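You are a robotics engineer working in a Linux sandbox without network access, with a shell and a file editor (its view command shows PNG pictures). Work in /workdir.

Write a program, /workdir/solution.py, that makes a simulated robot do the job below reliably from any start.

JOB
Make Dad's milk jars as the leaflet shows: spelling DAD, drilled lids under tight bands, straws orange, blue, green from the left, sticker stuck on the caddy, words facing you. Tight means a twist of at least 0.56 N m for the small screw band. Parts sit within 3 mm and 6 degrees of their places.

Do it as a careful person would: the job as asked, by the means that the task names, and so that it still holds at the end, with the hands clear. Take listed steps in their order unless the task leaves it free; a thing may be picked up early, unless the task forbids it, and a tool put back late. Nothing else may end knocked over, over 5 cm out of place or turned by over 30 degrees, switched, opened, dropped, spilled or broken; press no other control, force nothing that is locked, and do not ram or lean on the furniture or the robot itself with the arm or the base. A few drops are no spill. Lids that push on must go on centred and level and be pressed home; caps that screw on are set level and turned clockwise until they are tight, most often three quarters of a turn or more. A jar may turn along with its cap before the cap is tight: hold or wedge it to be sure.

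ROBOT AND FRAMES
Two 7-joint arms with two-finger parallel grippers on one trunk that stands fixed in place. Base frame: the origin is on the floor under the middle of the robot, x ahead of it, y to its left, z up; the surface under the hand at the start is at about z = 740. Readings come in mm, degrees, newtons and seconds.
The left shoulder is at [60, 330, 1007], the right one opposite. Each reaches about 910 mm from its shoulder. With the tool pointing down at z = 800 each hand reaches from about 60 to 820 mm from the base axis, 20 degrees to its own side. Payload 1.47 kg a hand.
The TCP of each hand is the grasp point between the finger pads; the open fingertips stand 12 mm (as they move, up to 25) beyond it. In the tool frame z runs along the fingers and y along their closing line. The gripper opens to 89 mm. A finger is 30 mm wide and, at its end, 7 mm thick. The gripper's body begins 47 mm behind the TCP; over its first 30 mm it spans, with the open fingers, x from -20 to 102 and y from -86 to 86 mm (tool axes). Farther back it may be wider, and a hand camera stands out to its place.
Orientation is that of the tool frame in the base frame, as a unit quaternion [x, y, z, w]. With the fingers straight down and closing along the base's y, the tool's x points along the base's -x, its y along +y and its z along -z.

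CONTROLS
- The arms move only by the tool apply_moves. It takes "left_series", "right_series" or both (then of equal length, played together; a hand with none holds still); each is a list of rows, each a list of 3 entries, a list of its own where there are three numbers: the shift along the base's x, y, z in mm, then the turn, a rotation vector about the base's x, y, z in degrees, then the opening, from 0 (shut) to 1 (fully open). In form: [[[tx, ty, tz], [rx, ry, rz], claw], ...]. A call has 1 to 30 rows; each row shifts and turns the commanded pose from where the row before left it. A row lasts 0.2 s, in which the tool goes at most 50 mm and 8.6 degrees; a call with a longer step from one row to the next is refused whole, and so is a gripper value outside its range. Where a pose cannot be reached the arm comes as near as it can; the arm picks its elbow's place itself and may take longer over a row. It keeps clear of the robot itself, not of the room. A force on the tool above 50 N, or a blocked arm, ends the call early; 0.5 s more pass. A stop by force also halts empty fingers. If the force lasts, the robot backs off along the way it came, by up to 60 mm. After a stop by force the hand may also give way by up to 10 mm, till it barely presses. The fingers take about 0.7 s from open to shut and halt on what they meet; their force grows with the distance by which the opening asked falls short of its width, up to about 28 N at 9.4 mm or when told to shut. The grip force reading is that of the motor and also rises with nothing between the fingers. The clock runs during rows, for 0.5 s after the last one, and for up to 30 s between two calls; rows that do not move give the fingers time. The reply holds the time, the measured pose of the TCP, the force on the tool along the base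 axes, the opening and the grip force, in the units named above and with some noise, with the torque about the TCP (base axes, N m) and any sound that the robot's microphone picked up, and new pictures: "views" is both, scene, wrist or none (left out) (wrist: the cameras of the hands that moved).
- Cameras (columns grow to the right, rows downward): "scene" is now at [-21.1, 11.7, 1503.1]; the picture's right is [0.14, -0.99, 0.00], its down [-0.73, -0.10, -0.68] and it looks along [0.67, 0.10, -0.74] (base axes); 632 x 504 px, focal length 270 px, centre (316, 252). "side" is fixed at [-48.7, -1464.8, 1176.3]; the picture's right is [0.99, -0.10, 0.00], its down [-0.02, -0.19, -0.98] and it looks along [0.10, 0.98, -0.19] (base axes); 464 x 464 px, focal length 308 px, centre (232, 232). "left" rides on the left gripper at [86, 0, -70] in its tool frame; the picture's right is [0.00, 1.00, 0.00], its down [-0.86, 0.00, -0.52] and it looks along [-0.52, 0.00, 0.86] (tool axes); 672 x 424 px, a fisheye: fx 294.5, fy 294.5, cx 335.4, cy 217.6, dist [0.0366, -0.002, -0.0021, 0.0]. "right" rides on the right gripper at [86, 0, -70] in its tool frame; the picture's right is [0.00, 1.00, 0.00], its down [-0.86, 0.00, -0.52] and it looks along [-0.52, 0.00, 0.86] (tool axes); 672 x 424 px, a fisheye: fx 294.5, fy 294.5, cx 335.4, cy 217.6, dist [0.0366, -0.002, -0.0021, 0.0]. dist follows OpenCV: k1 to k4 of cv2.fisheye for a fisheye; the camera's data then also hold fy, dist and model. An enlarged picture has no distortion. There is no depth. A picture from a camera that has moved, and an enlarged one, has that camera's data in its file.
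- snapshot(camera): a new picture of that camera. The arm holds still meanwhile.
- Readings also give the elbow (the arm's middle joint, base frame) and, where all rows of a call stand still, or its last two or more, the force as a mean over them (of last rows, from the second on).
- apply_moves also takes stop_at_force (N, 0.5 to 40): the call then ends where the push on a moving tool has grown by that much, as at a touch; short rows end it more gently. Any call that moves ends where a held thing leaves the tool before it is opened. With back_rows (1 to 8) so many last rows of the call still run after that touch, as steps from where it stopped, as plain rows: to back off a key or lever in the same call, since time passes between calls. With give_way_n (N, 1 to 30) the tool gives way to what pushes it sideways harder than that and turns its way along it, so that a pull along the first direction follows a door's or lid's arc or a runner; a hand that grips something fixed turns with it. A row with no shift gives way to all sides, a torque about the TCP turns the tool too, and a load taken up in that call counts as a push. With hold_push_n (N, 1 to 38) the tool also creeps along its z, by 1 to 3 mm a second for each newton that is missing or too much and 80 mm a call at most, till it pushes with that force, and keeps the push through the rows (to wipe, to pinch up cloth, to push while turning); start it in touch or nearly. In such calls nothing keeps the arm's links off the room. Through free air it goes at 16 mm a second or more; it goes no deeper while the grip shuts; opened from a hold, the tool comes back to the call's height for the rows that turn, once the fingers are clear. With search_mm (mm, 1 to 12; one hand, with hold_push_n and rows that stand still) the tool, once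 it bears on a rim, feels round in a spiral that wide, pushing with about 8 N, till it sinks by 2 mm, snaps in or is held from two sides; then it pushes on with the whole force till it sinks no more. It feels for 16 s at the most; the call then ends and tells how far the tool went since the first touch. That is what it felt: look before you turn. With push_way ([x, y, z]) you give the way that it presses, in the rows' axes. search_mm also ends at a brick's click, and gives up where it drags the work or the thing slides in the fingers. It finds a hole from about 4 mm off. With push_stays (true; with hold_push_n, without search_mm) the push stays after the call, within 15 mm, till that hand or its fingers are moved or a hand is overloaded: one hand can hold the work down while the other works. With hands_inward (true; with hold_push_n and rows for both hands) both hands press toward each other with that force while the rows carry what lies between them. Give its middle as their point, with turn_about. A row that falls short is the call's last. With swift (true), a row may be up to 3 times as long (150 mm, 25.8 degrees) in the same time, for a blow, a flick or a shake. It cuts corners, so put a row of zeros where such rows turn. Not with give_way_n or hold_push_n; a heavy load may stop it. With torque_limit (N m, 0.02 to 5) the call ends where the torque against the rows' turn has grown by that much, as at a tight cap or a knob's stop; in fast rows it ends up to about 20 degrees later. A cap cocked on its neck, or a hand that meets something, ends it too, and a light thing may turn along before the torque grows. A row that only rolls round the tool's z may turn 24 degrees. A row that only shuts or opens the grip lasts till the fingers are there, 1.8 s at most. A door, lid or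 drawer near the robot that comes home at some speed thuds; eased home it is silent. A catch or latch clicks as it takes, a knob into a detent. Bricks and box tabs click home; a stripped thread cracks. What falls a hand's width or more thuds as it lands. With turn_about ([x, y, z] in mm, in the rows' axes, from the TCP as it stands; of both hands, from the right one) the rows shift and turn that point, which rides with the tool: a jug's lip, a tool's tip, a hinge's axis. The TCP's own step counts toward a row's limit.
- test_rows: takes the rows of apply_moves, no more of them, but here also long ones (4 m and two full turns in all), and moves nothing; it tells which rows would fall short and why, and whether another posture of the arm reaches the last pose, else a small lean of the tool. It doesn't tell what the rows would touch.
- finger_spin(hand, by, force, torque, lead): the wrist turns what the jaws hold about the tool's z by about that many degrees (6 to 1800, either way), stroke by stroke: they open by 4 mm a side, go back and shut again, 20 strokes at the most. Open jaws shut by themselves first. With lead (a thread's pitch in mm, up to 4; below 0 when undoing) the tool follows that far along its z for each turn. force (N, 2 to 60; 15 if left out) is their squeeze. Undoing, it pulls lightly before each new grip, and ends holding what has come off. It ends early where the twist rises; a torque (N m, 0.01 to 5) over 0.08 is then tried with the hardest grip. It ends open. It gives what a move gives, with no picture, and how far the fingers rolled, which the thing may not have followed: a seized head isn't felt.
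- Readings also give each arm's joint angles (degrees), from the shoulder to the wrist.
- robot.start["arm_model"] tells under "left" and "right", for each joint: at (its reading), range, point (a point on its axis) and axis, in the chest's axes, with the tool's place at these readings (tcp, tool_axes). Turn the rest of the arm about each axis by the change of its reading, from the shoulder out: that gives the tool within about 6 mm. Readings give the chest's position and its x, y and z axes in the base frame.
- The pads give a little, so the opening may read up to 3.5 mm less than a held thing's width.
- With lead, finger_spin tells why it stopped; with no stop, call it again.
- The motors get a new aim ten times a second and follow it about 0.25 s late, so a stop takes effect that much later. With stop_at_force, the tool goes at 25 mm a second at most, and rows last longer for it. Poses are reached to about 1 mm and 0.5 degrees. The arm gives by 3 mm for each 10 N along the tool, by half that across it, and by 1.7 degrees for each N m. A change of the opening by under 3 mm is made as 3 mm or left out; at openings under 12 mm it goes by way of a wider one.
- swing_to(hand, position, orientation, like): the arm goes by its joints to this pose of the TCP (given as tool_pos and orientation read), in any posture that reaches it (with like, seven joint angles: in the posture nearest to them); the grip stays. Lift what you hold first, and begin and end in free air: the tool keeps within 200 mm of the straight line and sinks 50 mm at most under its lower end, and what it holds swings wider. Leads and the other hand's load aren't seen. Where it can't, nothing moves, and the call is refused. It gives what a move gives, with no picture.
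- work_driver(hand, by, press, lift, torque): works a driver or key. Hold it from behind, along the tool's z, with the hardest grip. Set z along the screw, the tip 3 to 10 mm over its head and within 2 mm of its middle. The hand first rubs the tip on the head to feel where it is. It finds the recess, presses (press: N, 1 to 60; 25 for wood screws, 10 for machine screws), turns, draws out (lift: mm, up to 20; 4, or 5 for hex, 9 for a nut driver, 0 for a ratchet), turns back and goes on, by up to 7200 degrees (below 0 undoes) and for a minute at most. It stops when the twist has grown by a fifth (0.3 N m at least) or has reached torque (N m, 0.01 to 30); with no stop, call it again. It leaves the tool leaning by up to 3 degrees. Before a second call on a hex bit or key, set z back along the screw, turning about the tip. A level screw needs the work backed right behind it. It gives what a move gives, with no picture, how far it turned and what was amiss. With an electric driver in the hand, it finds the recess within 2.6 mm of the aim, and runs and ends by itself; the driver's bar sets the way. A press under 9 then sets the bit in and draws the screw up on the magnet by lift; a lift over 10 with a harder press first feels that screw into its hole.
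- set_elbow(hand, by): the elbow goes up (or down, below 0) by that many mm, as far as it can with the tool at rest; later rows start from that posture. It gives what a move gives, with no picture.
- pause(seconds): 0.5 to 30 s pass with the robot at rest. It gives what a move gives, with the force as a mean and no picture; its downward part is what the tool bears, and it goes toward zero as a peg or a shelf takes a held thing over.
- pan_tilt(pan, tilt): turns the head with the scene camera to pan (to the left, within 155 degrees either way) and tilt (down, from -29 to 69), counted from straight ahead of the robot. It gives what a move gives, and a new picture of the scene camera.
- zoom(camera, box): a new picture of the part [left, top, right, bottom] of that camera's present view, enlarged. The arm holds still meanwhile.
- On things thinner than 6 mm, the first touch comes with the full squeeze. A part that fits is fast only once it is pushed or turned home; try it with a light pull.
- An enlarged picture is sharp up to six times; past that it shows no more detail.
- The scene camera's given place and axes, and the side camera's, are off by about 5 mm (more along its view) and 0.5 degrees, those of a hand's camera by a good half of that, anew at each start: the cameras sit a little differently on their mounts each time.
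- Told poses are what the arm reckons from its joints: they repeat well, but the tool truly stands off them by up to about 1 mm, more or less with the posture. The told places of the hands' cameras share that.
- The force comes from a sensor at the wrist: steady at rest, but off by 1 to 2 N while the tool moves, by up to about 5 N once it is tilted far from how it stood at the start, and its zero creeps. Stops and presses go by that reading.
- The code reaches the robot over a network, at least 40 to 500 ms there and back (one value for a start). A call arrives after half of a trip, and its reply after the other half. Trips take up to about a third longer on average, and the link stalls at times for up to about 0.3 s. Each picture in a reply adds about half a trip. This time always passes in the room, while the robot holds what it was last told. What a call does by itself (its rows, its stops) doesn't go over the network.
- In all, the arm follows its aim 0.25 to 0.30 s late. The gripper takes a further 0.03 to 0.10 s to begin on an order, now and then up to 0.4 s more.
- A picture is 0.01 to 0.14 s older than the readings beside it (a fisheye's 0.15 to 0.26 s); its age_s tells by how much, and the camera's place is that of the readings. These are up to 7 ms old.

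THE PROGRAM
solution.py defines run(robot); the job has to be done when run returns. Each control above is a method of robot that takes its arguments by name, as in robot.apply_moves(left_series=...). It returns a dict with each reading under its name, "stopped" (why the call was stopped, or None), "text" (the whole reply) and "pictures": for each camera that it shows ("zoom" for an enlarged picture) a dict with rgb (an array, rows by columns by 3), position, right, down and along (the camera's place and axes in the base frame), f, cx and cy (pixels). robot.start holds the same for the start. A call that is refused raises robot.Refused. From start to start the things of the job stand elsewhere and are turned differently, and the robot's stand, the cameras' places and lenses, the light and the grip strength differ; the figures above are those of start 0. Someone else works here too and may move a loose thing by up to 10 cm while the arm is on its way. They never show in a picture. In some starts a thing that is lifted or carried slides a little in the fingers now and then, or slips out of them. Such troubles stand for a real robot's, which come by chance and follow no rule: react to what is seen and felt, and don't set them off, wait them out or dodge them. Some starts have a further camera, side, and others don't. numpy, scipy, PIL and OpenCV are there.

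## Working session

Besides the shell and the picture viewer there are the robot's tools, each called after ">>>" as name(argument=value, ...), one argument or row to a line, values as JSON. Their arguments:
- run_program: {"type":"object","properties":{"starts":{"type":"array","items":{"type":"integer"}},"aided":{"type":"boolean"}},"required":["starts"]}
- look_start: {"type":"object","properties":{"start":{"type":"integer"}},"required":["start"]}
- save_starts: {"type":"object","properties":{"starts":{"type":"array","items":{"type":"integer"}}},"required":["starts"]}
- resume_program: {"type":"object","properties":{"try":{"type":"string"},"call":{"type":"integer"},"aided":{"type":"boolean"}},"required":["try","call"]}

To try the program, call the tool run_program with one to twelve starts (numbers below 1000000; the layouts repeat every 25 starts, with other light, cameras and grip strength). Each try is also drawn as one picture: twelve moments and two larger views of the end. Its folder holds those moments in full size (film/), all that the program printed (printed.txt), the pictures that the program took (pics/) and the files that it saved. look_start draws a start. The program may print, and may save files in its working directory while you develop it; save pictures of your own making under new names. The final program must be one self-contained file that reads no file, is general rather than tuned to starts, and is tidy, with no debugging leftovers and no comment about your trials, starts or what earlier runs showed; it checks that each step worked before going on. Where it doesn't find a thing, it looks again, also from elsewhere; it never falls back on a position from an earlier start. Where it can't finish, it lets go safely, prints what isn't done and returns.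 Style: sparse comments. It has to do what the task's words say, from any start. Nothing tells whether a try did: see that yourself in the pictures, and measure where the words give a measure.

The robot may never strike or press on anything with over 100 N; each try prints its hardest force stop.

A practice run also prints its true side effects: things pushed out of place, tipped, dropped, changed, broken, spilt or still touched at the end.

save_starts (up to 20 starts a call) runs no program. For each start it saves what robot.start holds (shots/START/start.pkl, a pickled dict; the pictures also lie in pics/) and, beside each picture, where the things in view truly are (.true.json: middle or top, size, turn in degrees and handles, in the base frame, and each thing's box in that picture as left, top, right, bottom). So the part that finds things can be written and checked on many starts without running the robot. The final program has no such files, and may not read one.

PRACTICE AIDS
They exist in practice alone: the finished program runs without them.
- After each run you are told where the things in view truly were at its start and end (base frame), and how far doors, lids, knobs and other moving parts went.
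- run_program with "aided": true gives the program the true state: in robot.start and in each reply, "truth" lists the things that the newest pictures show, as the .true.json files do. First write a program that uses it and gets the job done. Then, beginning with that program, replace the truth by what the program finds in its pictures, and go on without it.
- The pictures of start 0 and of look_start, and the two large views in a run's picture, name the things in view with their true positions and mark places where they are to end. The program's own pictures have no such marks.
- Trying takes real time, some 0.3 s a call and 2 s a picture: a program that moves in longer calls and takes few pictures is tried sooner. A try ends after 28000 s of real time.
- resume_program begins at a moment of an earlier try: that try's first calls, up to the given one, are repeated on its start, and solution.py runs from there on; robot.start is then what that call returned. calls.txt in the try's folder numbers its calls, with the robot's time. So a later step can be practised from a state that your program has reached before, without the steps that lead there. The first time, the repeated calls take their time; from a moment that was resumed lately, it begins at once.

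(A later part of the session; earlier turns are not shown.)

```bash
cd /workdir && cat src/30_job.py | sed -n 1,420p
```

```text
# ---------------------------------------------------------------- the job

HOME = np.array([428.0, -5.0, CADDY_TOP])
WORD = dict(zip(POCKETS, "DAD"))
STRAWS = dict(zip(POCKETS, ("orange", "blue", "green")))
JAR_TOP = POCKET_FLOOR + MILK_HEIGHT + MOUTH
LID_TOP = JAR_TOP + 2
STRAW_TOP = POCKET_FLOOR + 5 + STRAW_LENGTH
TIGHT = 0.56
CLEAR, SURE, FAINT = 0.55, 0.42, 0.25
TRIES = 5
OVERHEAD = 78.0
LANE = DECK - 12
# With its tail, the sticker's near edge bears as if it ran this much aslant.
ASLANT = -4.5
SIDEWAYS_POSTURE = [25.0, 47.0, -15.0, 151.0, 5.0, -82.0, 105.0]


class Held:
    """Grips a thing and keeps where it sits in the tool's frame."""

    def __init__(self, arm, kind, pos, width):
        self.arm, self.kind, self.width = arm, kind, width
        arm.rest()
        self.offset, self.frame = arm.rot.T @ (pos - arm.pos) * (1, 0, 1), arm.rot.T
        self.unloaded = arm.read("contact_force")[2]
        arm.grip(0)
        self.feel()

    @property
    def pos(self):
        return self.arm.pos + self.arm.rot @ self.offset

    def feel(self):
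        if abs(self.arm.gap - self.width) > 3:
            raise Trouble(f"the {self.kind.name} is not in the hand")

    def level(self, heading):
        return turning(down(heading) @ self.frame[:, 2], UP) @ down(heading)

    def bring(self, pos, heading, within=0.3):
        """Brings the thing, level, exactly to a place."""
        rot = self.level(heading)
        self.arm.settle(pos - rot @ self.offset, rot, within, step=20)

    def lower(self, z, force):
        """Lowers the thing toward a height till it bears; gives the height that it came to."""
        self.arm.touch(self.arm.pos[2] + z - self.pos[2], force, 2)
        self.feel()
        return self.pos[2]

    def seat(self, mouth, heading, depth, spacing):
        """Lowers the thing this deep past a rim; where it meets the rim, it tries again a little aside."""
        for miss in range(24):
            if miss % 6 == 0:
                self.bring(mouth + 8 * UP, heading, 2)
                self.look()
            self.bring(mouth + 3 * UP + spacing * np.sqrt(miss + (miss > 0)) * way(137.5 * miss), heading)
            if self.lower(mouth[2] - depth - 6, 3) < mouth[2] - 0.65 * depth:
                return
            self.arm.shift(3 * UP)
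        raise Trouble(f"the {self.kind.name} doesn't go into its place")


class HeldJar(Held):
    """A jar hangs upright from the fingers, and can only slide down in them."""

    def look(self):
        self.feel()
        view = self.arm.look(self.pos, 50)
        score, now, _ = best(JAR.fit(view, self.pos - depth * UP, np.eye(3), (0.3, 0.3, 2, 0, 0, 0), 1.5)
                             for depth in range(-3, 16, 3))
        if score > FAINT and abs(now[2] - self.pos[2]) > 2:
            self.offset[2] += self.pos[2] - now[2]

    def weigh(self):
        self.arm.rest()
        if self.arm.read("contact_force")[2] > self.unloaded - 0.6:
            raise Trouble("the jar has slipped")

    def carry(self, pos, heading):
        """Stops if the jar bumps or slips onto something."""
        self.weigh()
        for _ in range(5):
            stopped = self.arm.move(pos - down(heading) @ self.offset, down(heading), step=20, stop_at_force=2)
            self.weigh()
            self.look()
            if not stopped:
                return
        raise Trouble("the jar catches on something")


class HeldRing(Held):
    """A lid or a band may shift and tilt in the fingers."""

    def __init__(self, arm, kind, pos, width):
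        super().__init__(arm, kind, pos, width)
        score, seen, _ = kind.spot(arm.look(pos, kind.radius + 15), [self.pos], np.eye(3), 10, depth=0.5)
        if score < FAINT or apart(seen, self.pos) > 4:
            raise Trouble(f"the {kind.name} is not between the fingers")
        self.seen = arm.rot.T @ (seen - arm.pos)
        self.offset[1] = self.seen[1]

    def look(self):
        self.feel()
        arm, kind = self.arm, self.kind
        arm.rest()
        pos, rot = arm.pos + arm.rot @ self.seen, arm.rot @ self.frame
        view = arm.look(pos, kind.radius + 15)
        score, now, now_rot = kind.fit(view, pos, rot, (2, 2, 0, 0, 0, 0), 1.5)
        if score < SURE or np.linalg.norm(now - pos) > 1.5:
            guesses = [pos + depth * arm.rot[:, 2] for depth in (-3, 0, 3, 6, 10)]
            score, now, now_rot = best([(score + 0.03, now, now_rot), kind.spot(view, guesses, rot, 12, tilt=3)])
        if score < FAINT:
            raise Trouble(f"the {kind.name} has slid in the fingers")
        slide = arm.rot.T @ (now - pos) * (1, 0, 1)
        if np.linalg.norm(slide) > 1.5:
            self.offset, self.seen, self.frame = self.offset + slide, self.seen + slide, arm.rot.T @ now_rot


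class Job:
    def __init__(self, robot):
        self.link = Link(robot)
        self.left, self.right = Arm(self.link, "left"), Arm(self.link, "right")
        self.head = Head(self.link)
        self.caddy_pos, self.caddy_rot = HOME, np.eye(3)
        self.leads = {}
        self.held = None
        self.filled = []
        self.steadied = False
        self.turned = 0.0
        self.tries = 0
        self.faults = []

    def steps(self):
        yield "checking the hands' cameras", self.calibrate
        yield "turning the caddy to the front", self.place_caddy
        yield "laying the sticker", self.lay_sticker
        yield "pressing the sticker on", self.press_sticker
        for number in range(len(POCKETS)):
            yield f"jar {number + 1}", self.place_jar
        for number, y in enumerate(POCKETS):
            yield f"lid {number + 1}", functools.partial(self.place_lid, y)
        for number, y in enumerate(POCKETS):
            yield f"band {number + 1}", functools.partial(self.place_band, y)
            yield f"tightening band {number + 1}", functools.partial(self.tighten, y)
        for y in POCKETS[::-1]:
            yield f"the {STRAWS[y]} straw", functools.partial(self.place_straw, y)
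        yield "the last look", self.inspect

    def attempt(self, name, step):
        for self.tries in range(TRIES):
            self.held = None
            try:
                step()
                return True
            except Trouble as trouble:
                print(f"{name}: {trouble}")
                self.let_go()
        return False

    def let_go(self, for_good=False):
        """Sets down what is held, but for a sticker or straw that is kept for the next try, and clears the hands."""
        self.steadied = False
        self.leads.clear()
        for arm in (self.right, self.left):
            if for_good or not arm.holding:
                arm.kept = None
            with contextlib.suppress(Trouble):
                if arm.holding and arm.kept is None:
                    self.set_down(arm)
            if self.held and self.held.arm is arm:
                self.leads[self.held.kind] = [(1.0, self.held.pos, np.eye(3))]
            with contextlib.suppress(Trouble):
                arm.shift(15 * UP, rows=3)
                arm.rise(935)
            with contextlib.suppress(Trouble):
                arm.park()

    def set_down(self, arm):
        if arm is self.right and arm.gap < 58 and self.over_caddy(arm.pos, 40):
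            arm.rise(897)
            arm.move(self.on_caddy(DECK, -200, 897), step=30)
        arm.touch(TABLE + 15, 3)
        arm.grip(arm.gap + 16)

    # ------------------------------------------------------------ finding things

    def on_caddy(self, x, y, z):
        return at(self.caddy_pos + self.caddy_rot @ (x, y, 0), z)

    def over_caddy(self, pos, margin=0):
        return bool(np.all(np.abs(self.caddy_rot.T @ (pos - self.caddy_pos))[:2] < np.add((66, 115), margin)))

    def overview(self, arm=None):
        """Pictures of the whole top, by the head or else by a hand."""
        for y in (330, 0, -330):
            middle = np.array([590.0, y, 780.0])
            if arm is None:
                yield self.head.look(middle, 260), middle
            elif y * arm.sign >= 0:
                arm.swing(np.array([470.0, y, 1050.0]), down(0))
                yield arm.look(), middle

    def survey(self, kind, arm=None):
        """Likely places for things of a kind, the likeliest first."""
        hits = []
        for hit in ranked(hit for view, middle in self.overview(arm) for hit in kind.scan(view, middle)):
            if hit[0] > SURE and all(apart(hit[1], other[1]) > 50 for other in hits):
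                hits.append(hit)
        return hits

    def see(self, arm, kind, guesses, reach, rot=np.eye(3), tilt=0, least=FAINT):
        view = arm.look(guesses[0], kind.radius + reach + 5)
        score, pos, rot = kind.spot(view, guesses, rot, reach, tilt)
        if score < least:
            raise Trouble(f"the {kind.name} is not where it was")
        return pos, rot

    def confirm(self, arm, kind, pos, rot=np.eye(3), least=FAINT):
        """Measures a thing again, which must not have moved far."""
        now, rot = self.see(arm, kind, [pos], 10, rot, least=least)
        if apart(now, pos) > 6:
            raise Trouble(f"the {kind.name} has moved")
        return now, rot

    def confirm_caddy(self, arm, least=CLEAR):
        self.caddy_pos, self.caddy_rot = self.confirm(arm, CADDY, self.caddy_pos, self.caddy_rot, least)

    def look_down(self, arm, kind, guess, heading, z, reach=12):
        """Measures a thing from straight above, where its height doesn't matter."""
        for _ in range(2):
            arm.move(arm.within_reach(at(guess - OVERHEAD * way(heading), z)), down(heading))
            before, (guess, _) = guess, self.see(arm, kind, [guess], reach)
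            if apart(before, guess) < 6:
                break
        return guess

    def find(self, arm, kind, examine):
        """Follows leads, the nearest first, till one bears examining; looks for new ones, at last from elsewhere."""
        for eye in ("old leads", None, None, arm):
            if eye != "old leads":
                arm.park()
                hits = [hit for hit in self.survey(kind, eye) if not self.placed(kind, hit[1])]
                sure = [hit for hit in hits[:3] if hit[0] > 0.73 * hits[0][0]]
                self.leads[kind] = sorted(sure, key=lambda hit: hit[1][0]) + hits[len(sure):4]
            while self.leads.get(kind):
                _, pos, rot = self.leads[kind].pop(0)
                if np.linalg.norm(arm.within_reach(at(pos, 780)) - at(pos, 780)) < 40:
                    with contextlib.suppress(Trouble):
                        return examine(pos, rot)
        raise Trouble(f"no {kind.name} was found")

    def placed(self, kind, pos):
        """Whether a lead, taken from afar at the height of the trays, points at the filled caddy."""
        return kind is not CADDY and any(apart(pos, self.on_caddy(POCKET_ROW + 35, y, 0)) < 60 for y in self.filled)

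    def measure_caddy(self, arm, heading, reach=10):
        arm.move(arm.within_reach(at(self.on_caddy(DECK, 0, 0) + 30 * way(heading), 928)), down(heading))
        self.caddy_pos, self.caddy_rot = self.see(arm, CADDY, [self.caddy_pos], reach, self.caddy_rot, least=SURE)

    def survey_caddy(self):
        """Finds the caddy anew, roughly."""
        self.left.park()
        self.right.park()
        hits = self.survey(CADDY) or self.survey(CADDY, self.left) or self.survey(CADDY, self.right)
        if not hits:
            raise Trouble("the caddy was not found")
        _, self.caddy_pos, self.caddy_rot = hits[0]

    def visit_caddy(self, arm):
        """Brings an empty hand over the caddy and measures it, wherever it has gone."""
        if self.tries:
            self.survey_caddy()
        heading = yaw(self.caddy_rot) + 90
        arm.swing(arm.within_reach(self.on_caddy(DECK, 0, 960)), down(heading))
        arm.grip(FULL_GAP)
        self.measure_caddy(arm, heading, 30)

    # ------------------------------------------------------------ the steps

    def calibrate(self):
        """The fingertips tell how each camera sits on its hand."""
        for arm in (self.left, self.right):
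            place = np.array([390.0, (400.0 + 25 * self.tries) * arm.sign, 830.0])
            arm.swing(at(place, 950), down(90 * arm.sign))
            arm.move(place, gap=60)
            arm.shift(rows=2)
            score, error = find_fingers(arm.look(arm.pos + 5 * arm.rot[:, 2], 55), arm.pos, arm.rot, arm.gap)
            if score < SURE:
                raise Trouble(f"the {arm.name} camera doesn't show the fingers")
            arm.lens_error -= arm.rot.T @ error
            arm.rise(950)

    def place_caddy(self):
        self.survey_caddy()
        goal = HOME + DECK * way(0)
        arm = self.left if self.on_caddy(DECK, 0, 0)[1] > 0 else self.right
        side = arm.easier_side(self.caddy_pos, yaw(self.caddy_rot), goal, 0)
        arm.swing(arm.within_reach(self.on_caddy(DECK, 0, 950)), down(yaw(self.caddy_rot) + side))
        arm.grip(84)
        self.measure_caddy(arm, yaw(self.caddy_rot) + side, 35)
        arm.settle(self.on_caddy(DECK, 0, 820), down(yaw(self.caddy_rot) + side), 1.5)
        self.confirm_caddy(arm)
        if arm.touch(CADDY_TOP + 4, 6) or abs(arm.grip(0) - 64) > 3:
            arm.grip(84)
            raise Trouble("the fingers missed the caddy's deck")
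        arm.rise(CADDY_TOP + 24, step=10)
        arm.move([goal[0], arm.pos[1], arm.pos[2]], step=30)
        arm.move(at(goal, arm.pos[2]), down(side), step=30)
        arm.touch(CADDY_TOP - 4, 5)
        arm.grip(84)
        arm.rise(860)
        self.caddy_pos, self.caddy_rot = HOME, np.eye(3)
        self.measure_caddy(arm, side, 20)
        if apart(self.caddy_pos, HOME) > 12 or abs(yaw(self.caddy_rot)) > 2.5:
            raise Trouble("the caddy stands askew")
        arm.park()

    def peel_sticker(self):
        """The right hand pinches the sticker's free edge; the left holds its tray down."""
        left, right = self.left, self.right

        def examine(pos, rot):
            right.swing(at(pos - 60 * way(0), 940), down(-90))
            right.move(at(pos, 880), gap=FULL_GAP)
            return self.see(right, STICKER, [pos], 35, rot, least=SURE)

        pos, rot = self.find(right, STICKER, examine)
        ahead, aside = rot[:, 1], -rot[:, 0]
        sideways = leaning(azimuth(ahead), 68, -90)
        right.move(at(pos - 70 * way(0), 990), gap=24)
        right.swing(at(pos - 90 * ahead, 925), sideways, SIDEWAYS_POSTURE)
        right.move(pos - 80 * ahead + 5 * aside + 55 * UP)
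        pos, rot = self.confirm(right, STICKER, pos, rot)

        slanted = leaning(azimuth(ahead) - 65, 35, 0)
        on_tray = at(pos + 6 * ahead + 71 * aside, TRAY + 8.6) - tip_length(0) * slanted[:, 2]
        left.swing(np.array([450.0, pos[1] + 330, 950.0]), down(-65))
        left.move(on_tray + 80 * UP, slanted, gap=0)
        left.settle(on_tray + 10 * UP, slanted, 1.5)
        if not left.touch(on_tray[2] - 10, 4, 3) or left.pos[2] > on_tray[2] + 4:
            raise Trouble("the left hand missed the tray")
        left.press(18, 0.35, push_stays=True)

        pos, rot = self.confirm(right, STICKER, pos, rot)
        ahead, aside = rot[:, 1], -rot[:, 0]
        sideways = leaning(azimuth(ahead) + ASLANT, 68, -90)
        pinch = at(pos - 8.7 * ahead + 4.5 * aside, 787.5) - tip_length(0) * sideways[:, 2]
        right.settle(pinch - 20 * ahead, sideways)
        if right.move(pinch, step=4, stop_at_force=5) and np.linalg.norm(right.pos - pinch) > 3:
            right.move(pinch - 30 * ahead)
            raise Trouble("the fingers met the sticker's block")
        right.rest()
        right.kept = right.rot.T @ (pos - right.pos), right.rot.T @ rot
        right.grip(0)
        right.shift(14 * UP, rows=7)
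        right.shift(26 * UP, rows=5)
        left.let_up()
        left.rise(860)
        left.move([450.0, max(200.0, left.pos[1]), 950.0], down(-30))

    def lay_sticker(self):
        """The far edge goes down first, a little short; the left fingers keep the sticker from following the right ones."""
        left, right = self.left, self.right
        if self.tries:
            self.visit_caddy(left)
            left.park()
        if right.kept is None:
            self.peel_sticker()
        offset, frame = right.kept
        sideways = leaning(yaw(self.caddy_rot) + ASLANT, 68, -90)
        right.move(self.on_caddy(DECK, 0, 830) - sideways @ offset, sideways, step=25)
        right.move(self.on_caddy(DECK, 0, 795) - sideways @ offset, step=25)
        left.move(self.on_caddy(0, 0, 900), down(yaw(self.caddy_rot)), gap=FULL_GAP)
        self.confirm_caddy(left)
        for clearance in (4, 4, 1.5, 1.5, 1.5):
            right.rest()
            pos, rot = self.see(left, STICKER, [right.pos + right.rot @ offset], 10, right.rot @ frame, 4, SURE)
            offset, frame = right.rot.T @ (pos - right.pos), right.rot.T @ rot
            turn = turning(rot[:, 0], -self.caddy_rot[:, 1])
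            far_edge, goal = pos + 18 * rot[:, 1], self.on_caddy(DECK + 18.6, 0, CADDY_TOP + 0.5)
            if apart(far_edge, goal) < 0.6 and angle_between(rot[:, 0], -self.caddy_rot[:, 1]) < 0.7 and clearance < 2:
                break
            right.settle(goal + clearance * UP + turn @ (right.pos - far_edge), turn @ right.rot, 0.4)
        right.settle(at(right.pos, right.pos[2] + goal[2] - (right.pos + right.rot @ (offset + 18 * frame[:, 1]))[2]),
                     right.rot, 0.4)

        near_edge = right.pos + right.rot @ (offset - 17.7 * frame[:, 1])
        near_edge += self.caddy_rot[:, 1] * (self.caddy_rot[:, 1] @ (right.pos - near_edge))
        behind = leaning(yaw(self.caddy_rot) + 180 + ASLANT, 32, 180)
        stop = near_edge + (9 - tip_length(39)) * behind[:, 2] - 15 * behind[:, 0]
        left.move(stop - 50 * behind[:, 2] - 4 * behind[:, 0], behind, gap=39)
        left.settle(stop - 22 * behind[:, 2] - 4 * behind[:, 0], behind)
        left.move(stop - 4 * behind[:, 0], step=4, stop_at_force=3)
        left.move(stop + 1.5 * behind[:, 0], step=0.5, stop_at_force=1)
        left.shift(-1.2 * behind[:, 0], rows=3)

        right.opening, right.kept = 6, None
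        right.shift(2 * UP, rows=2)
        right.shift(rows=3)
        right.shift(-15 * right.rot[:, 2], rows=15)
        right.shift(-6 * self.caddy_rot[:, 0], rows=3)
        left.shift(-6 * behind[:, 0], rows=2)
        left.shift(-20 * behind[:, 2], rows=2)
        left.move(self.on_caddy(30, 60, 930), down(0))
        right.move(right.pos + (0, 0, 30))
        right.move(self.on_caddy(10, -130, 925))
        right.park()

    def press_sticker(self):
        left = self.left
        if self.tries:
            self.visit_caddy(left)
        heading = yaw(self.caddy_rot)
        left.move(self.on_caddy(DECK, 0, 820), down(heading), gap=0)
        for y in (0, 28, -28):
            left.move(self.on_caddy(DECK, y, 806))
```

```bash
cd /workdir && cat src/30_job.py | sed -n 420,710p; cat src/80_log.py
```

```text
            left.move(self.on_caddy(DECK, y, 806))
            left.touch(790, 3, 3)
            left.press(25, 0.25)
            left.let_up()
        left.move(self.on_caddy(0, 0, 900), gap=FULL_GAP)
        self.confirm_caddy(left)
        place = self.on_caddy(DECK, 0, CADDY_TOP + 0.5)
        pos, rot = self.see(left, STICKER, [place], 15, self.caddy_rot @ rz(-90))
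        if apart(pos, place) > 3 or angle_between(rot[:, 1], self.caddy_rot[:, 0]) > 6:
            self.faults.append(f"the sticker is stuck {apart(pos, place):.0f} mm off its place")

    def examine_jar(self, pos, _):
        """Goes round a jar till its label shows; gives its place, its frame and its pocket."""
        arm = self.left
        if arm.pos[2] > 950 or apart(arm.pos, pos) > 150:
            arm.rise(900)
            arm.swing(arm.within_reach(at(pos - 40 * way(0), 960)), down(arm.bearing(pos) + 150))
        for turn in (160, 70, -20, -110, 115, 25, -65, -155):
            heading = arm.bearing(pos) + turn
            arm.move(arm.within_reach(at(pos + 15 * way(heading), 885)), down(heading), gap=FULL_GAP)
            view = arm.look(pos, 85)
            score, pos, _ = JAR.spot(view, [at(pos, z) for z in JAR.heights], np.eye(3), 50)
            if score < 0.9 * SURE or any(apart(pos, self.on_caddy(POCKET_ROW, y, 0)) < 30 for y in self.filled):
                break
            score, letter, rot = read_label(view, pos)
            free = [y for y in POCKETS[::-1] if WORD[y] == letter and y not in self.filled]
            if score > CLEAR and free:
                others = [np.abs(rot.T @ (lead[1] - pos))[:2] for lead in self.leads[JAR]]
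                if self.tries < 2 and any(np.all(other < (100, 55)) for other in others):
                    raise Trouble("another jar stands in the fingers' way")
                return pos, rot, free[0]
        raise Trouble("no jar with a label that is wanted")

    def place_jar(self):
        arm = self.left
        if self.tries:
            self.visit_caddy(arm)
        pos, rot, y = self.find(arm, JAR, self.examine_jar)
        front = yaw(self.caddy_rot) + 180
        side = arm.easier_side(pos, yaw(rot), self.on_caddy(POCKET_ROW, y, 0), front)
        pos = self.look_down(arm, JAR_FROM_ABOVE, pos, yaw(rot) + side, 885)
        pos[2] = min(JAR.heights, key=lambda z: abs(z - pos[2]))
        arm.settle(at(pos, 875), down(yaw(rot) + side), gap=69)
        self.confirm(arm, JAR, pos)
        if arm.touch(pos[2] + 11, 5):
            raise Trouble("the fingers met the jar")
        jar = self.held = HeldJar(arm, JAR, pos, 54.3)

        # The jar goes low over the table and the deck, so that a slip does no harm.
        low, hover = max(pos[2], TRAY + MILK_HEIGHT + 8) + 10, CADDY_TOP + MILK_HEIGHT + 8
        beside, before = self.on_caddy(LANE, 190, hover), self.on_caddy(LANE, y, hover)
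        clear = np.array([min(pos[0], 440.0), max(pos[1], beside[1]), 0])
        if any(self.over_caddy(point, 36) for point in np.linspace(pos, clear, 20)):
            low = max(low, hover)
        jar.bring(at(pos, low), yaw(rot) + side, 2)
        if not self.over_caddy(pos):
            jar.carry(at(clear, low), yaw(rot) + side)
            jar.carry(at(beside, low), front + side)
            jar.carry(beside, front + side)
        jar.carry(before, front + side)
        try:
            self.confirm_caddy(arm, SURE)
            heading = yaw(self.caddy_rot) + 180 + side
            jar.carry(self.on_caddy(POCKET_ROW, y, hover), heading)
            jar.seat(self.on_caddy(POCKET_ROW, y, CADDY_TOP + MILK_HEIGHT), heading, CADDY_TOP - POCKET_FLOOR, 0.8)
        except Trouble:
            for point in (at(jar.pos, hover), before, beside):
                jar.carry(point, front + side)
            raise
        arm.grip(70)
        arm.rise(890)
        self.filled.append(y)
        if len(self.filled) == len(POCKETS):
            arm.park()

    def fetch(self, kind, width, reach_down, hint=None):
        """Takes a lid or a band with the fingertips this far under its top, and brings it beside the jars."""
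        arm = self.right
        heading = (90, 90, 135, -135, 160)[self.tries]

        def examine(pos, _):
            if arm.pos[2] > 950:
                arm.swing(arm.within_reach(at(pos - 50 * way(0), 930)), down(heading))
            arm.move(arm.within_reach(at(pos - 35 * way(heading), 885)), down(heading), gap=FULL_GAP)
            pos, _ = self.see(arm, kind, [at(pos, z) for z in kind.heights], 40, least=SURE)
            return self.look_down(arm, kind, pos, heading, 880 if self.over_caddy(pos, 100) else 809)

        pos = self.find(arm, kind, examine)
        pos[2] = min(kind.heights, key=lambda z: abs(z - pos[2]))
        held = self.take(kind, pos, heading, width, reach_down)
        arm.rise(arm.pos[2] + 20, step=10)
        arm.rise(822)
        if not self.over_caddy(pos, 100):
            arm.move(self.on_caddy(POCKET_ROW, -200, arm.pos[2]), down(90), step=30)
        arm.rise(897)
        return held

    def take(self, kind, pos, heading, width, reach_down):
        """For a lid that lies flat on something, the fingertips feel their way down to that."""
        arm = self.right
        flat = kind is LID and pos[2] in LID.heights[1:]
        grip = pos + (tip_length(width + 14) - LID_DEPTH if flat else tip_length(width) - reach_down) * UP
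        arm.settle(grip + 25 * UP, down(heading), 0.5, gap=width + 14)
        if arm.touch(grip[2] - 5 * flat, 3, 2 if flat else 4):
            if arm.pos[2] > grip[2] + 2:
                raise Trouble(f"the fingers met something beside the {kind.name}")
            arm.shift(2.6 * UP)
        self.held = HeldRing(arm, kind, pos, width)
        return self.held

    def place_lid(self, y):
        arm = self.right
        if self.tries:
            self.visit_caddy(arm)
        lid = self.fetch(LID, 46.8, 5)
        milk = self.look_down(arm, JAR_FROM_ABOVE, self.on_caddy(POCKET_ROW, y, POCKET_FLOOR + MILK_HEIGHT), 90, 897)
        for _ in range(3):
            lid.look()
            lid.bring(at(milk, LID_TOP + 8), 90)
            lid.lower(LID_TOP - 5, 2)
            arm.grip(62)
            arm.rise(890)
            pos = self.look_down(arm, LID, at(milk, LID_TOP), 90, 897, 20)
            if apart(pos, milk) < 1.1:
                return
            lid = self.take(LID, at(pos, LID_TOP), 90, 46.8, 4)
            arm.rise(arm.pos[2] + 10, step=5)
        raise Trouble("the lid doesn't sit on the middle of its jar")

    def steady_caddy(self):
        """The left hand leans on the caddy's corner, so that it doesn't turn with a band."""
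        if self.steadied:
            return
        arm = self.left
        self.right.park()
        self.visit_caddy(arm)
        slanted = leaning(yaw(self.caddy_rot) - 85, 55, 90)
        corner = self.on_caddy(-48, 101, CADDY_TOP + 6) - tip_length(0) * slanted[:, 2]
        arm.move(corner + (0, 150, 130), down(5), gap=0)
        arm.move(corner + (0, 100, 80), slanted)
        arm.settle(corner + 12 * UP, slanted, 1)
        if not arm.touch(corner[2] - 12, 2, 3):
            raise Trouble("the left hand missed the caddy")
        arm.press(15, 0.25, push_stays=True)
        self.steadied = True

    def place_band(self, y):
        arm = self.right
        self.steady_caddy()
        band = self.fetch(BAND, 51.2, 10.7)
        lid = self.look_down(arm, LID, self.on_caddy(POCKET_ROW, y, LID_TOP), 90, 897)
        band.seat(at(lid, LID_TOP + BAND_DEPTH), 90, 7.5, 0.4)
        self.turned = 0.0

    def tighten(self, y):
        arm = self.right
        if self.tries:
            self.steady_caddy()
            arm.swing(self.on_caddy(POCKET_ROW, y, 930), down(90))
            top = self.look_down(arm, BAND, self.on_caddy(POCKET_ROW, y, LID_TOP + 4), 90, 897)
            self.take(BAND, top, 90, 51.2, 10.7).lower(LID_TOP - 2, 3)
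        try:
            rolled, twist = arm.spin(720, 0.8)
            self.turned += rolled
            if twist and self.turned < 200:
                self.turned -= arm.spin(-self.turned - 30, 0.8)[0]
                raise Trouble("the band jammed on its thread")
            if twist < TIGHT:
                raise Trouble("the band isn't tight")
            # The jar turns with the band as far as its pocket lets it: then back to the middle of its play.
            slack = arm.read("torque")[2]
            arm.grip(0)
            for _ in range(14):
                arm.shift(turn=-1.5)
                if arm.read("torque")[2] - slack > 0.3:
                    break
            arm.shift(turn=7.2, rows=2)
        finally:
            arm.grip(66)
        arm.rise(900)

    def take_straw(self, colour):
        """Draws a straw from its holder; gives its lower end in the tool's frame and its hole."""
        arm = self.left
        slanted = leaning(-45, 15, 180)
        to_tips = tip_length(7) * slanted[:, 2]
        for eye in (None, None, arm):
            arm.park()
            score, top = best(search_straw(view, at(middle, 900), 115, colour, 240, 2.0)
                              for view, middle in self.overview(eye))
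            if score > 0.18:
                break
        else:
            raise Trouble(f"no {colour} straw was found")
        arm.swing(at(top - 140 * way(0), 990), down(135))
        views = []
        for offset in (25 * way(135) + 55 * way(225), 10 * way(135)):
            arm.move(top + offset + 16 * UP - to_tips, slanted, gap=FULL_GAP)
            views.append(arm.look(top - 50 * UP, 85))
            score, top = search_straw(views[-1], top, 115, colour, 45, 1.0)
            if score < 0.18:
                raise Trouble(f"the {colour} straw is not where it was")
        score, grip, axis = straw_axis(views, top - 20 * UP, -85, 10)
        if score < SURE or apart(grip, top) > 15:
            raise Trouble(f"the {colour} straw doesn't show clearly")
        arm.settle(grip + 32 * UP - to_tips, slanted, 1, gap=30)
        if arm.move(grip - to_tips, step=5, stop_at_force=3) or abs(arm.grip(0) - 6.8) > 2:
            arm.grip(30)
            raise Trouble(f"the fingers missed the {colour} straw")
        arm.kept = arm.rot.T @ (grip - (STRAW_LENGTH - 20) * axis - arm.pos)
        arm.move(arm.pos + 45 * axis, step=10)
        arm.move(arm.pos + (-90, 0, 60), step=25)

    def place_straw(self, y):
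        arm = self.left
        if self.steadied:
            self.let_go()
        if self.tries:
            self.visit_caddy(self.right)
            self.right.park()
            if arm.kept is None and self.straw_stands(y):
                return
        if arm.kept is None:
            self.take_straw(STRAWS[y])
        slanted = leaning(-80, 15, 180)
        hole = self.on_caddy(POCKET_ROW, y, LID_TOP)
        arm.move(self.on_caddy(POCKET_ROW, 200, LID_TOP + 25) - slanted @ arm.kept, slanted, step=30)
        arm.move(hole + 22 * UP - slanted @ arm.kept, step=30)
        for _ in range(8):
            hole, place, axis = self.sight_straw(hole)
            turn = turning(axis, UP)
            arm.settle(hole + turn @ (arm.pos - place), turn @ arm.rot, 0.4, arm.rot.T @ (place - arm.pos))
            if apart(hole, place) < 1.5 and angle_between(axis, UP) < 1.5:
                above = arm.pos
                if not (arm.touch(above[2] - 14, 1.5) or arm.touch(above[2] - 32, 1.5, 1.5)):
                    break
                arm.move(above)
        else:
            raise Trouble("the straw doesn't go into the hole")
        if not arm.touch(above[2] - 104, 1.5):
            arm.touch(above[2] - 126, 1.5, 1.5)
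        arm.kept = None
        arm.grip(30)
        arm.rise(arm.pos[2] + 45)
        if not self.straw_stands(y):
            raise Trouble("the straw doesn't stand in its jar")

    def sight_straw(self, hole):
        """The hole, where the straw points at its height and the straw's direction, as the hand and the head see them."""
        if not self.left.holding:
            raise Trouble("the straw is not in the hand")
        views = [self.left.look(hole + 30 * UP, 60), self.head.look(hole + 45 * UP, 85)]
        for view in views:
            score, seen, _ = SHUT_TOP.spot(view, [hole + UP], np.eye(3), 25, depth=0)
            if score < FAINT:
                raise Trouble("the lid's hole doesn't show")
            _, seen, _ = fit(HOLE, [view], seen - UP, np.eye(3), (0.5, 0.5, 0, 0, 0, 0), 0.5)
            if view is views[0]:
                hole = seen
            view.origin += hole - seen
        score, place, axis = straw_axis(views, hole, 28, 95)
        if score < SURE:
            raise Trouble("the straw doesn't show in the hand")
        return hole, place, axis

    def straw_stands(self, y):
        top = self.on_caddy(POCKET_ROW, y, STRAW_TOP)
        return search_straw(self.head.look(top - 30 * UP, 85), top, 40, STRAWS[y], 20, 1.0)[0] > 0.15

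    def inspect(self):
        self.left.park()
        self.right.park()
        for y in POCKETS:
            if not self.straw_stands(y):
                self.faults.append(f"the {STRAWS[y]} straw doesn't stand in its jar")


def run(robot):
    job = Job(robot)
    steps = list(job.steps())
    while steps and job.attempt(*steps[0]):
        steps.pop(0)
    if steps:
        job.let_go(for_good=True)
    for undone in job.faults + [name for name, _ in steps]:
        print("Not done:", undone)


# ================= DEV ONLY
import json, time, os, sys, pickle, base64
np.set_printoptions(precision=2, suppress=True, linewidth=200)
class Dev:
    n = 0; peeks = 0; tag = ''; truth = []; t0 = time.time(); step = ''; job = None; h = 'left'
def say(*a):
    with open('say.txt', 'a') as f: print('#%d %ds' % (Dev.n, time.time() - Dev.t0), *a, file=f)
def where():
    f = sys._getframe(2); out = []
    while f:
        if f.f_code.co_qualname.startswith(('Job.', 'Held')) and f.f_code.co_name not in ('attempt', 'find'): out.append(f.f_code.co_name)
        f = f.f_back
    return '.'.join(out[::-1])
_call = Link.call
def _logged(self, control, **k):
    Dev.n += 1
    try: r = _call(self, control, **k)
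    except Trouble as t: say('REFUSED', t); Dev.n -= 1; raise
    s = self.state; h = Dev.h = Dev.h if control == 'pause' else 'left' if 'left_series' in k or 'left' in (k.get('hand'), k.get('camera')) else 'right'
    if r.get('stopped') or 'stop_at_force' in k or 'hold_push_n' in k or control == 'finger_spin':
        say('  ', where(), h, s[h + '_tool_pos'], 'F', s[h + '_contact_force'], 'T', s[h + '_torque'], 'gap', s[h + '_finger_gap'], (r.get('stopped') or '')[:70])
    with open('moves.txt', 'a') as f:
        rows = k.get(h + '_series')
        what = ('n%d d%s r%s g%.1f' % (len(rows), np.sum([x[0] for x in rows], 0), np.sum([x[1] for x in rows], 0), rows[-1][2] * FULL_GAP)) if rows else ''
        opts = {a: b for a, b in k.items() if not a.endswith('_series') and a not in ('like', 'orientation', 'box', 'push_way')}
        print('#%d %.1f' % (Dev.n, s['time']), where(), control, h[0], what, opts or '', *(() if r.get('pictures') else ('->', s[h + '_tool_pos'], 'F', s[h + '_contact_force'], 'T', s[h + '_torque'], 'g', s[h + '_finger_gap'], 'j', np.round(s[h + '_joint angles']).astype(int), (r.get('stopped') or '')[:90])), file=f)
    if any(where().endswith(t) for t in PEEK) and not r.get('pictures'):
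        Dev.n += 1; Dev.peeks += 0
        q = self.robot.zoom(camera='scene', box=Dev.job.head.whole.box(at(Dev.job.caddy_pos, 800), 150))
        with open('log.jsonl', 'a') as f: f.write(json.dumps(dict(n=Dev.n, tag='peek', step=Dev.step, cam='scene', name='zoom', truth=q.get('truth', []), time=s['time'], lens={}, state={k: v for k, v in s.items() if k.startswith(('left', 'right'))})) + '\n')
        with open('moves.txt', 'a') as f: print('      PEEK', [(t['name'][-7:], ts(t)) for t in q.get('truth', []) if apart(t['centre'], Dev.job.caddy_pos) < 130], file=f)
    if control == 'finger_spin' or 'search_mm' in k: say(r['text'].split('\n')[-3:])
    for l in r.get('text', '').split('\n'):
        if any(w in l for w in ('sound', 'heard', 'thud', 'click', 'crack')): say('SOUND', l)
    if r.get('pictures'):
        Dev.truth = r.get('truth', [])
        with open('log.jsonl', 'a') as f:
            f.write(json.dumps(dict(n=Dev.n, tag=where(), step=Dev.step, cam=k.get('camera', 'scene'), name=list(r['pictures'])[0], truth=Dev.truth, time=s['time'],
                lens={a.name: a.lens_error.tolist() for a in (Dev.job.left, Dev.job.right)} if Dev.job else {},
                state={k: v for k, v in s.items() if k.startswith(('left', 'right'))})) + '\n')
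    return r
Link.call = _logged
def T(name, near, r=60):
    return sorted([t for t in Dev.truth if name in t['name'] and apart(t['centre'], near) < r], key=lambda t: np.linalg.norm(np.subtract(t['centre'], near)))
def ts(t): return 'true %s yaw %d tilt %d z %s' % (t['centre'][:2], t['yaw'], t['tilt'], t['foot_top_z'])
_spot = Kind.spot
def _spot2(self, view, guesses, rot, reach, *a, **k):
    s, p, R = _spot(self, view, guesses, rot, reach, *a, **k)
    t = T({'jar': 'mason', 'lid': 'drilled', 'lid under its band': 'drilled'}.get(self.name, self.name), p)
    say(where(), self.name, '%.2f' % s, p, 'yaw %.1f tilt %.1f' % (yaw(R), angle_between(R[:, 2], UP)), ts(t[0]) if t else '')
    return s, p, R
Kind.spot = _spot2
def _wrap(name):
    f = globals()[name]
    def g(*a, **k):
        r = f(*a, **k); say(where(), name, *[('%.2f' % x if isinstance(x, float) else 'yaw %.1f' % yaw(x) if np.ndim(x) == 2 else x) for x in r]); return r
    globals()[name] = g
for _n in ('read_label', 'search_straw', 'straw_axis', 'find_fingers'): _wrap(_n)
_hls = {c: c.look for c in (HeldJar, HeldRing)}
def _hl2(self):
    a = self.offset.copy(); _hls[type(self)](self); t = T({'jar': 'mason', 'lid': 'drilled'}.get(self.kind.name, self.kind.name), self.pos)
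    say(where(), 'held', self.kind.name, self.offset, 'slide', self.offset - a, 'tilt %.1f' % angle_between(self.frame[:, 2], -UP), 'pos', self.pos, ts(t[0]) if t else '')
HeldJar.look = HeldRing.look = _hl2
_sv = Job.survey
def _sv2(self, kind, arm=None):
    h = _sv(self, kind, arm); say('survey', kind.name, ' '.join('%.2f(%d,%d)' % (s, p[0], p[1]) for s, p, _ in h[:6])); return h
Job.survey = _sv2
_ti = Trouble.__init__
def _ti2(self, *a): _ti(self, *a); say('TROUBLE', where(), *a)
Trouble.__init__ = _ti2
RESUME = None; PEEK = ()
def run(robot):
    if 'left_tool_pos' not in robot.start: robot.start = robot.pause(seconds=0.5); Dev.n += 1
    Dev.job = job = Job(robot); steps = list(job.steps()); K = {k.name: k for k in (CADDY, STICKER, JAR, LID, BAND)}
    if RESUME:
        st = min(json.loads(RESUME), key=lambda s: abs(s['time'] - robot.start['time'])); steps = steps[[n for n, _ in steps].index(st['step']):]; Dev.n += st['n']
        for a in (job.left, job.right): a.lens_error = np.array(st[a.name][0]); a.opening = st[a.name][1]
        job.caddy_pos, job.caddy_rot = map(np.array, st['caddy']); job.filled = st['filled']; job.turned = st.get('turned', 0); job.steadied = st['steadied']
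        job.leads = {K[k]: [(s, np.array(p), np.array(r)) for s, p, r in v] for k, v in st['leads'].items()}
    while steps and steps[0][0] != globals().get('UNTIL'):
        Dev.step = steps[0][0]; say('=====', Dev.step, 'time', job.link.state['time'])
        with open('state.jsonl', 'a') as f:
            f.write(json.dumps(dict(step=Dev.step, n=Dev.n - Dev.peeks, t=job.link.state['time'], caddy=[job.caddy_pos.tolist(), job.caddy_rot.tolist()], filled=job.filled, turned=job.turned, steadied=job.steadied,
                leads={k.name: [(s, p.tolist(), r.tolist()) for s, p, r in v] for k, v in job.leads.items()},
                **{a.name: (a.lens_error.tolist(), a.opening) for a in (job.left, job.right)})) + '\n')
        if not job.attempt(*steps[0]): break
        steps.pop(0)
    say('END', job.faults, [n for n, _ in steps])
```

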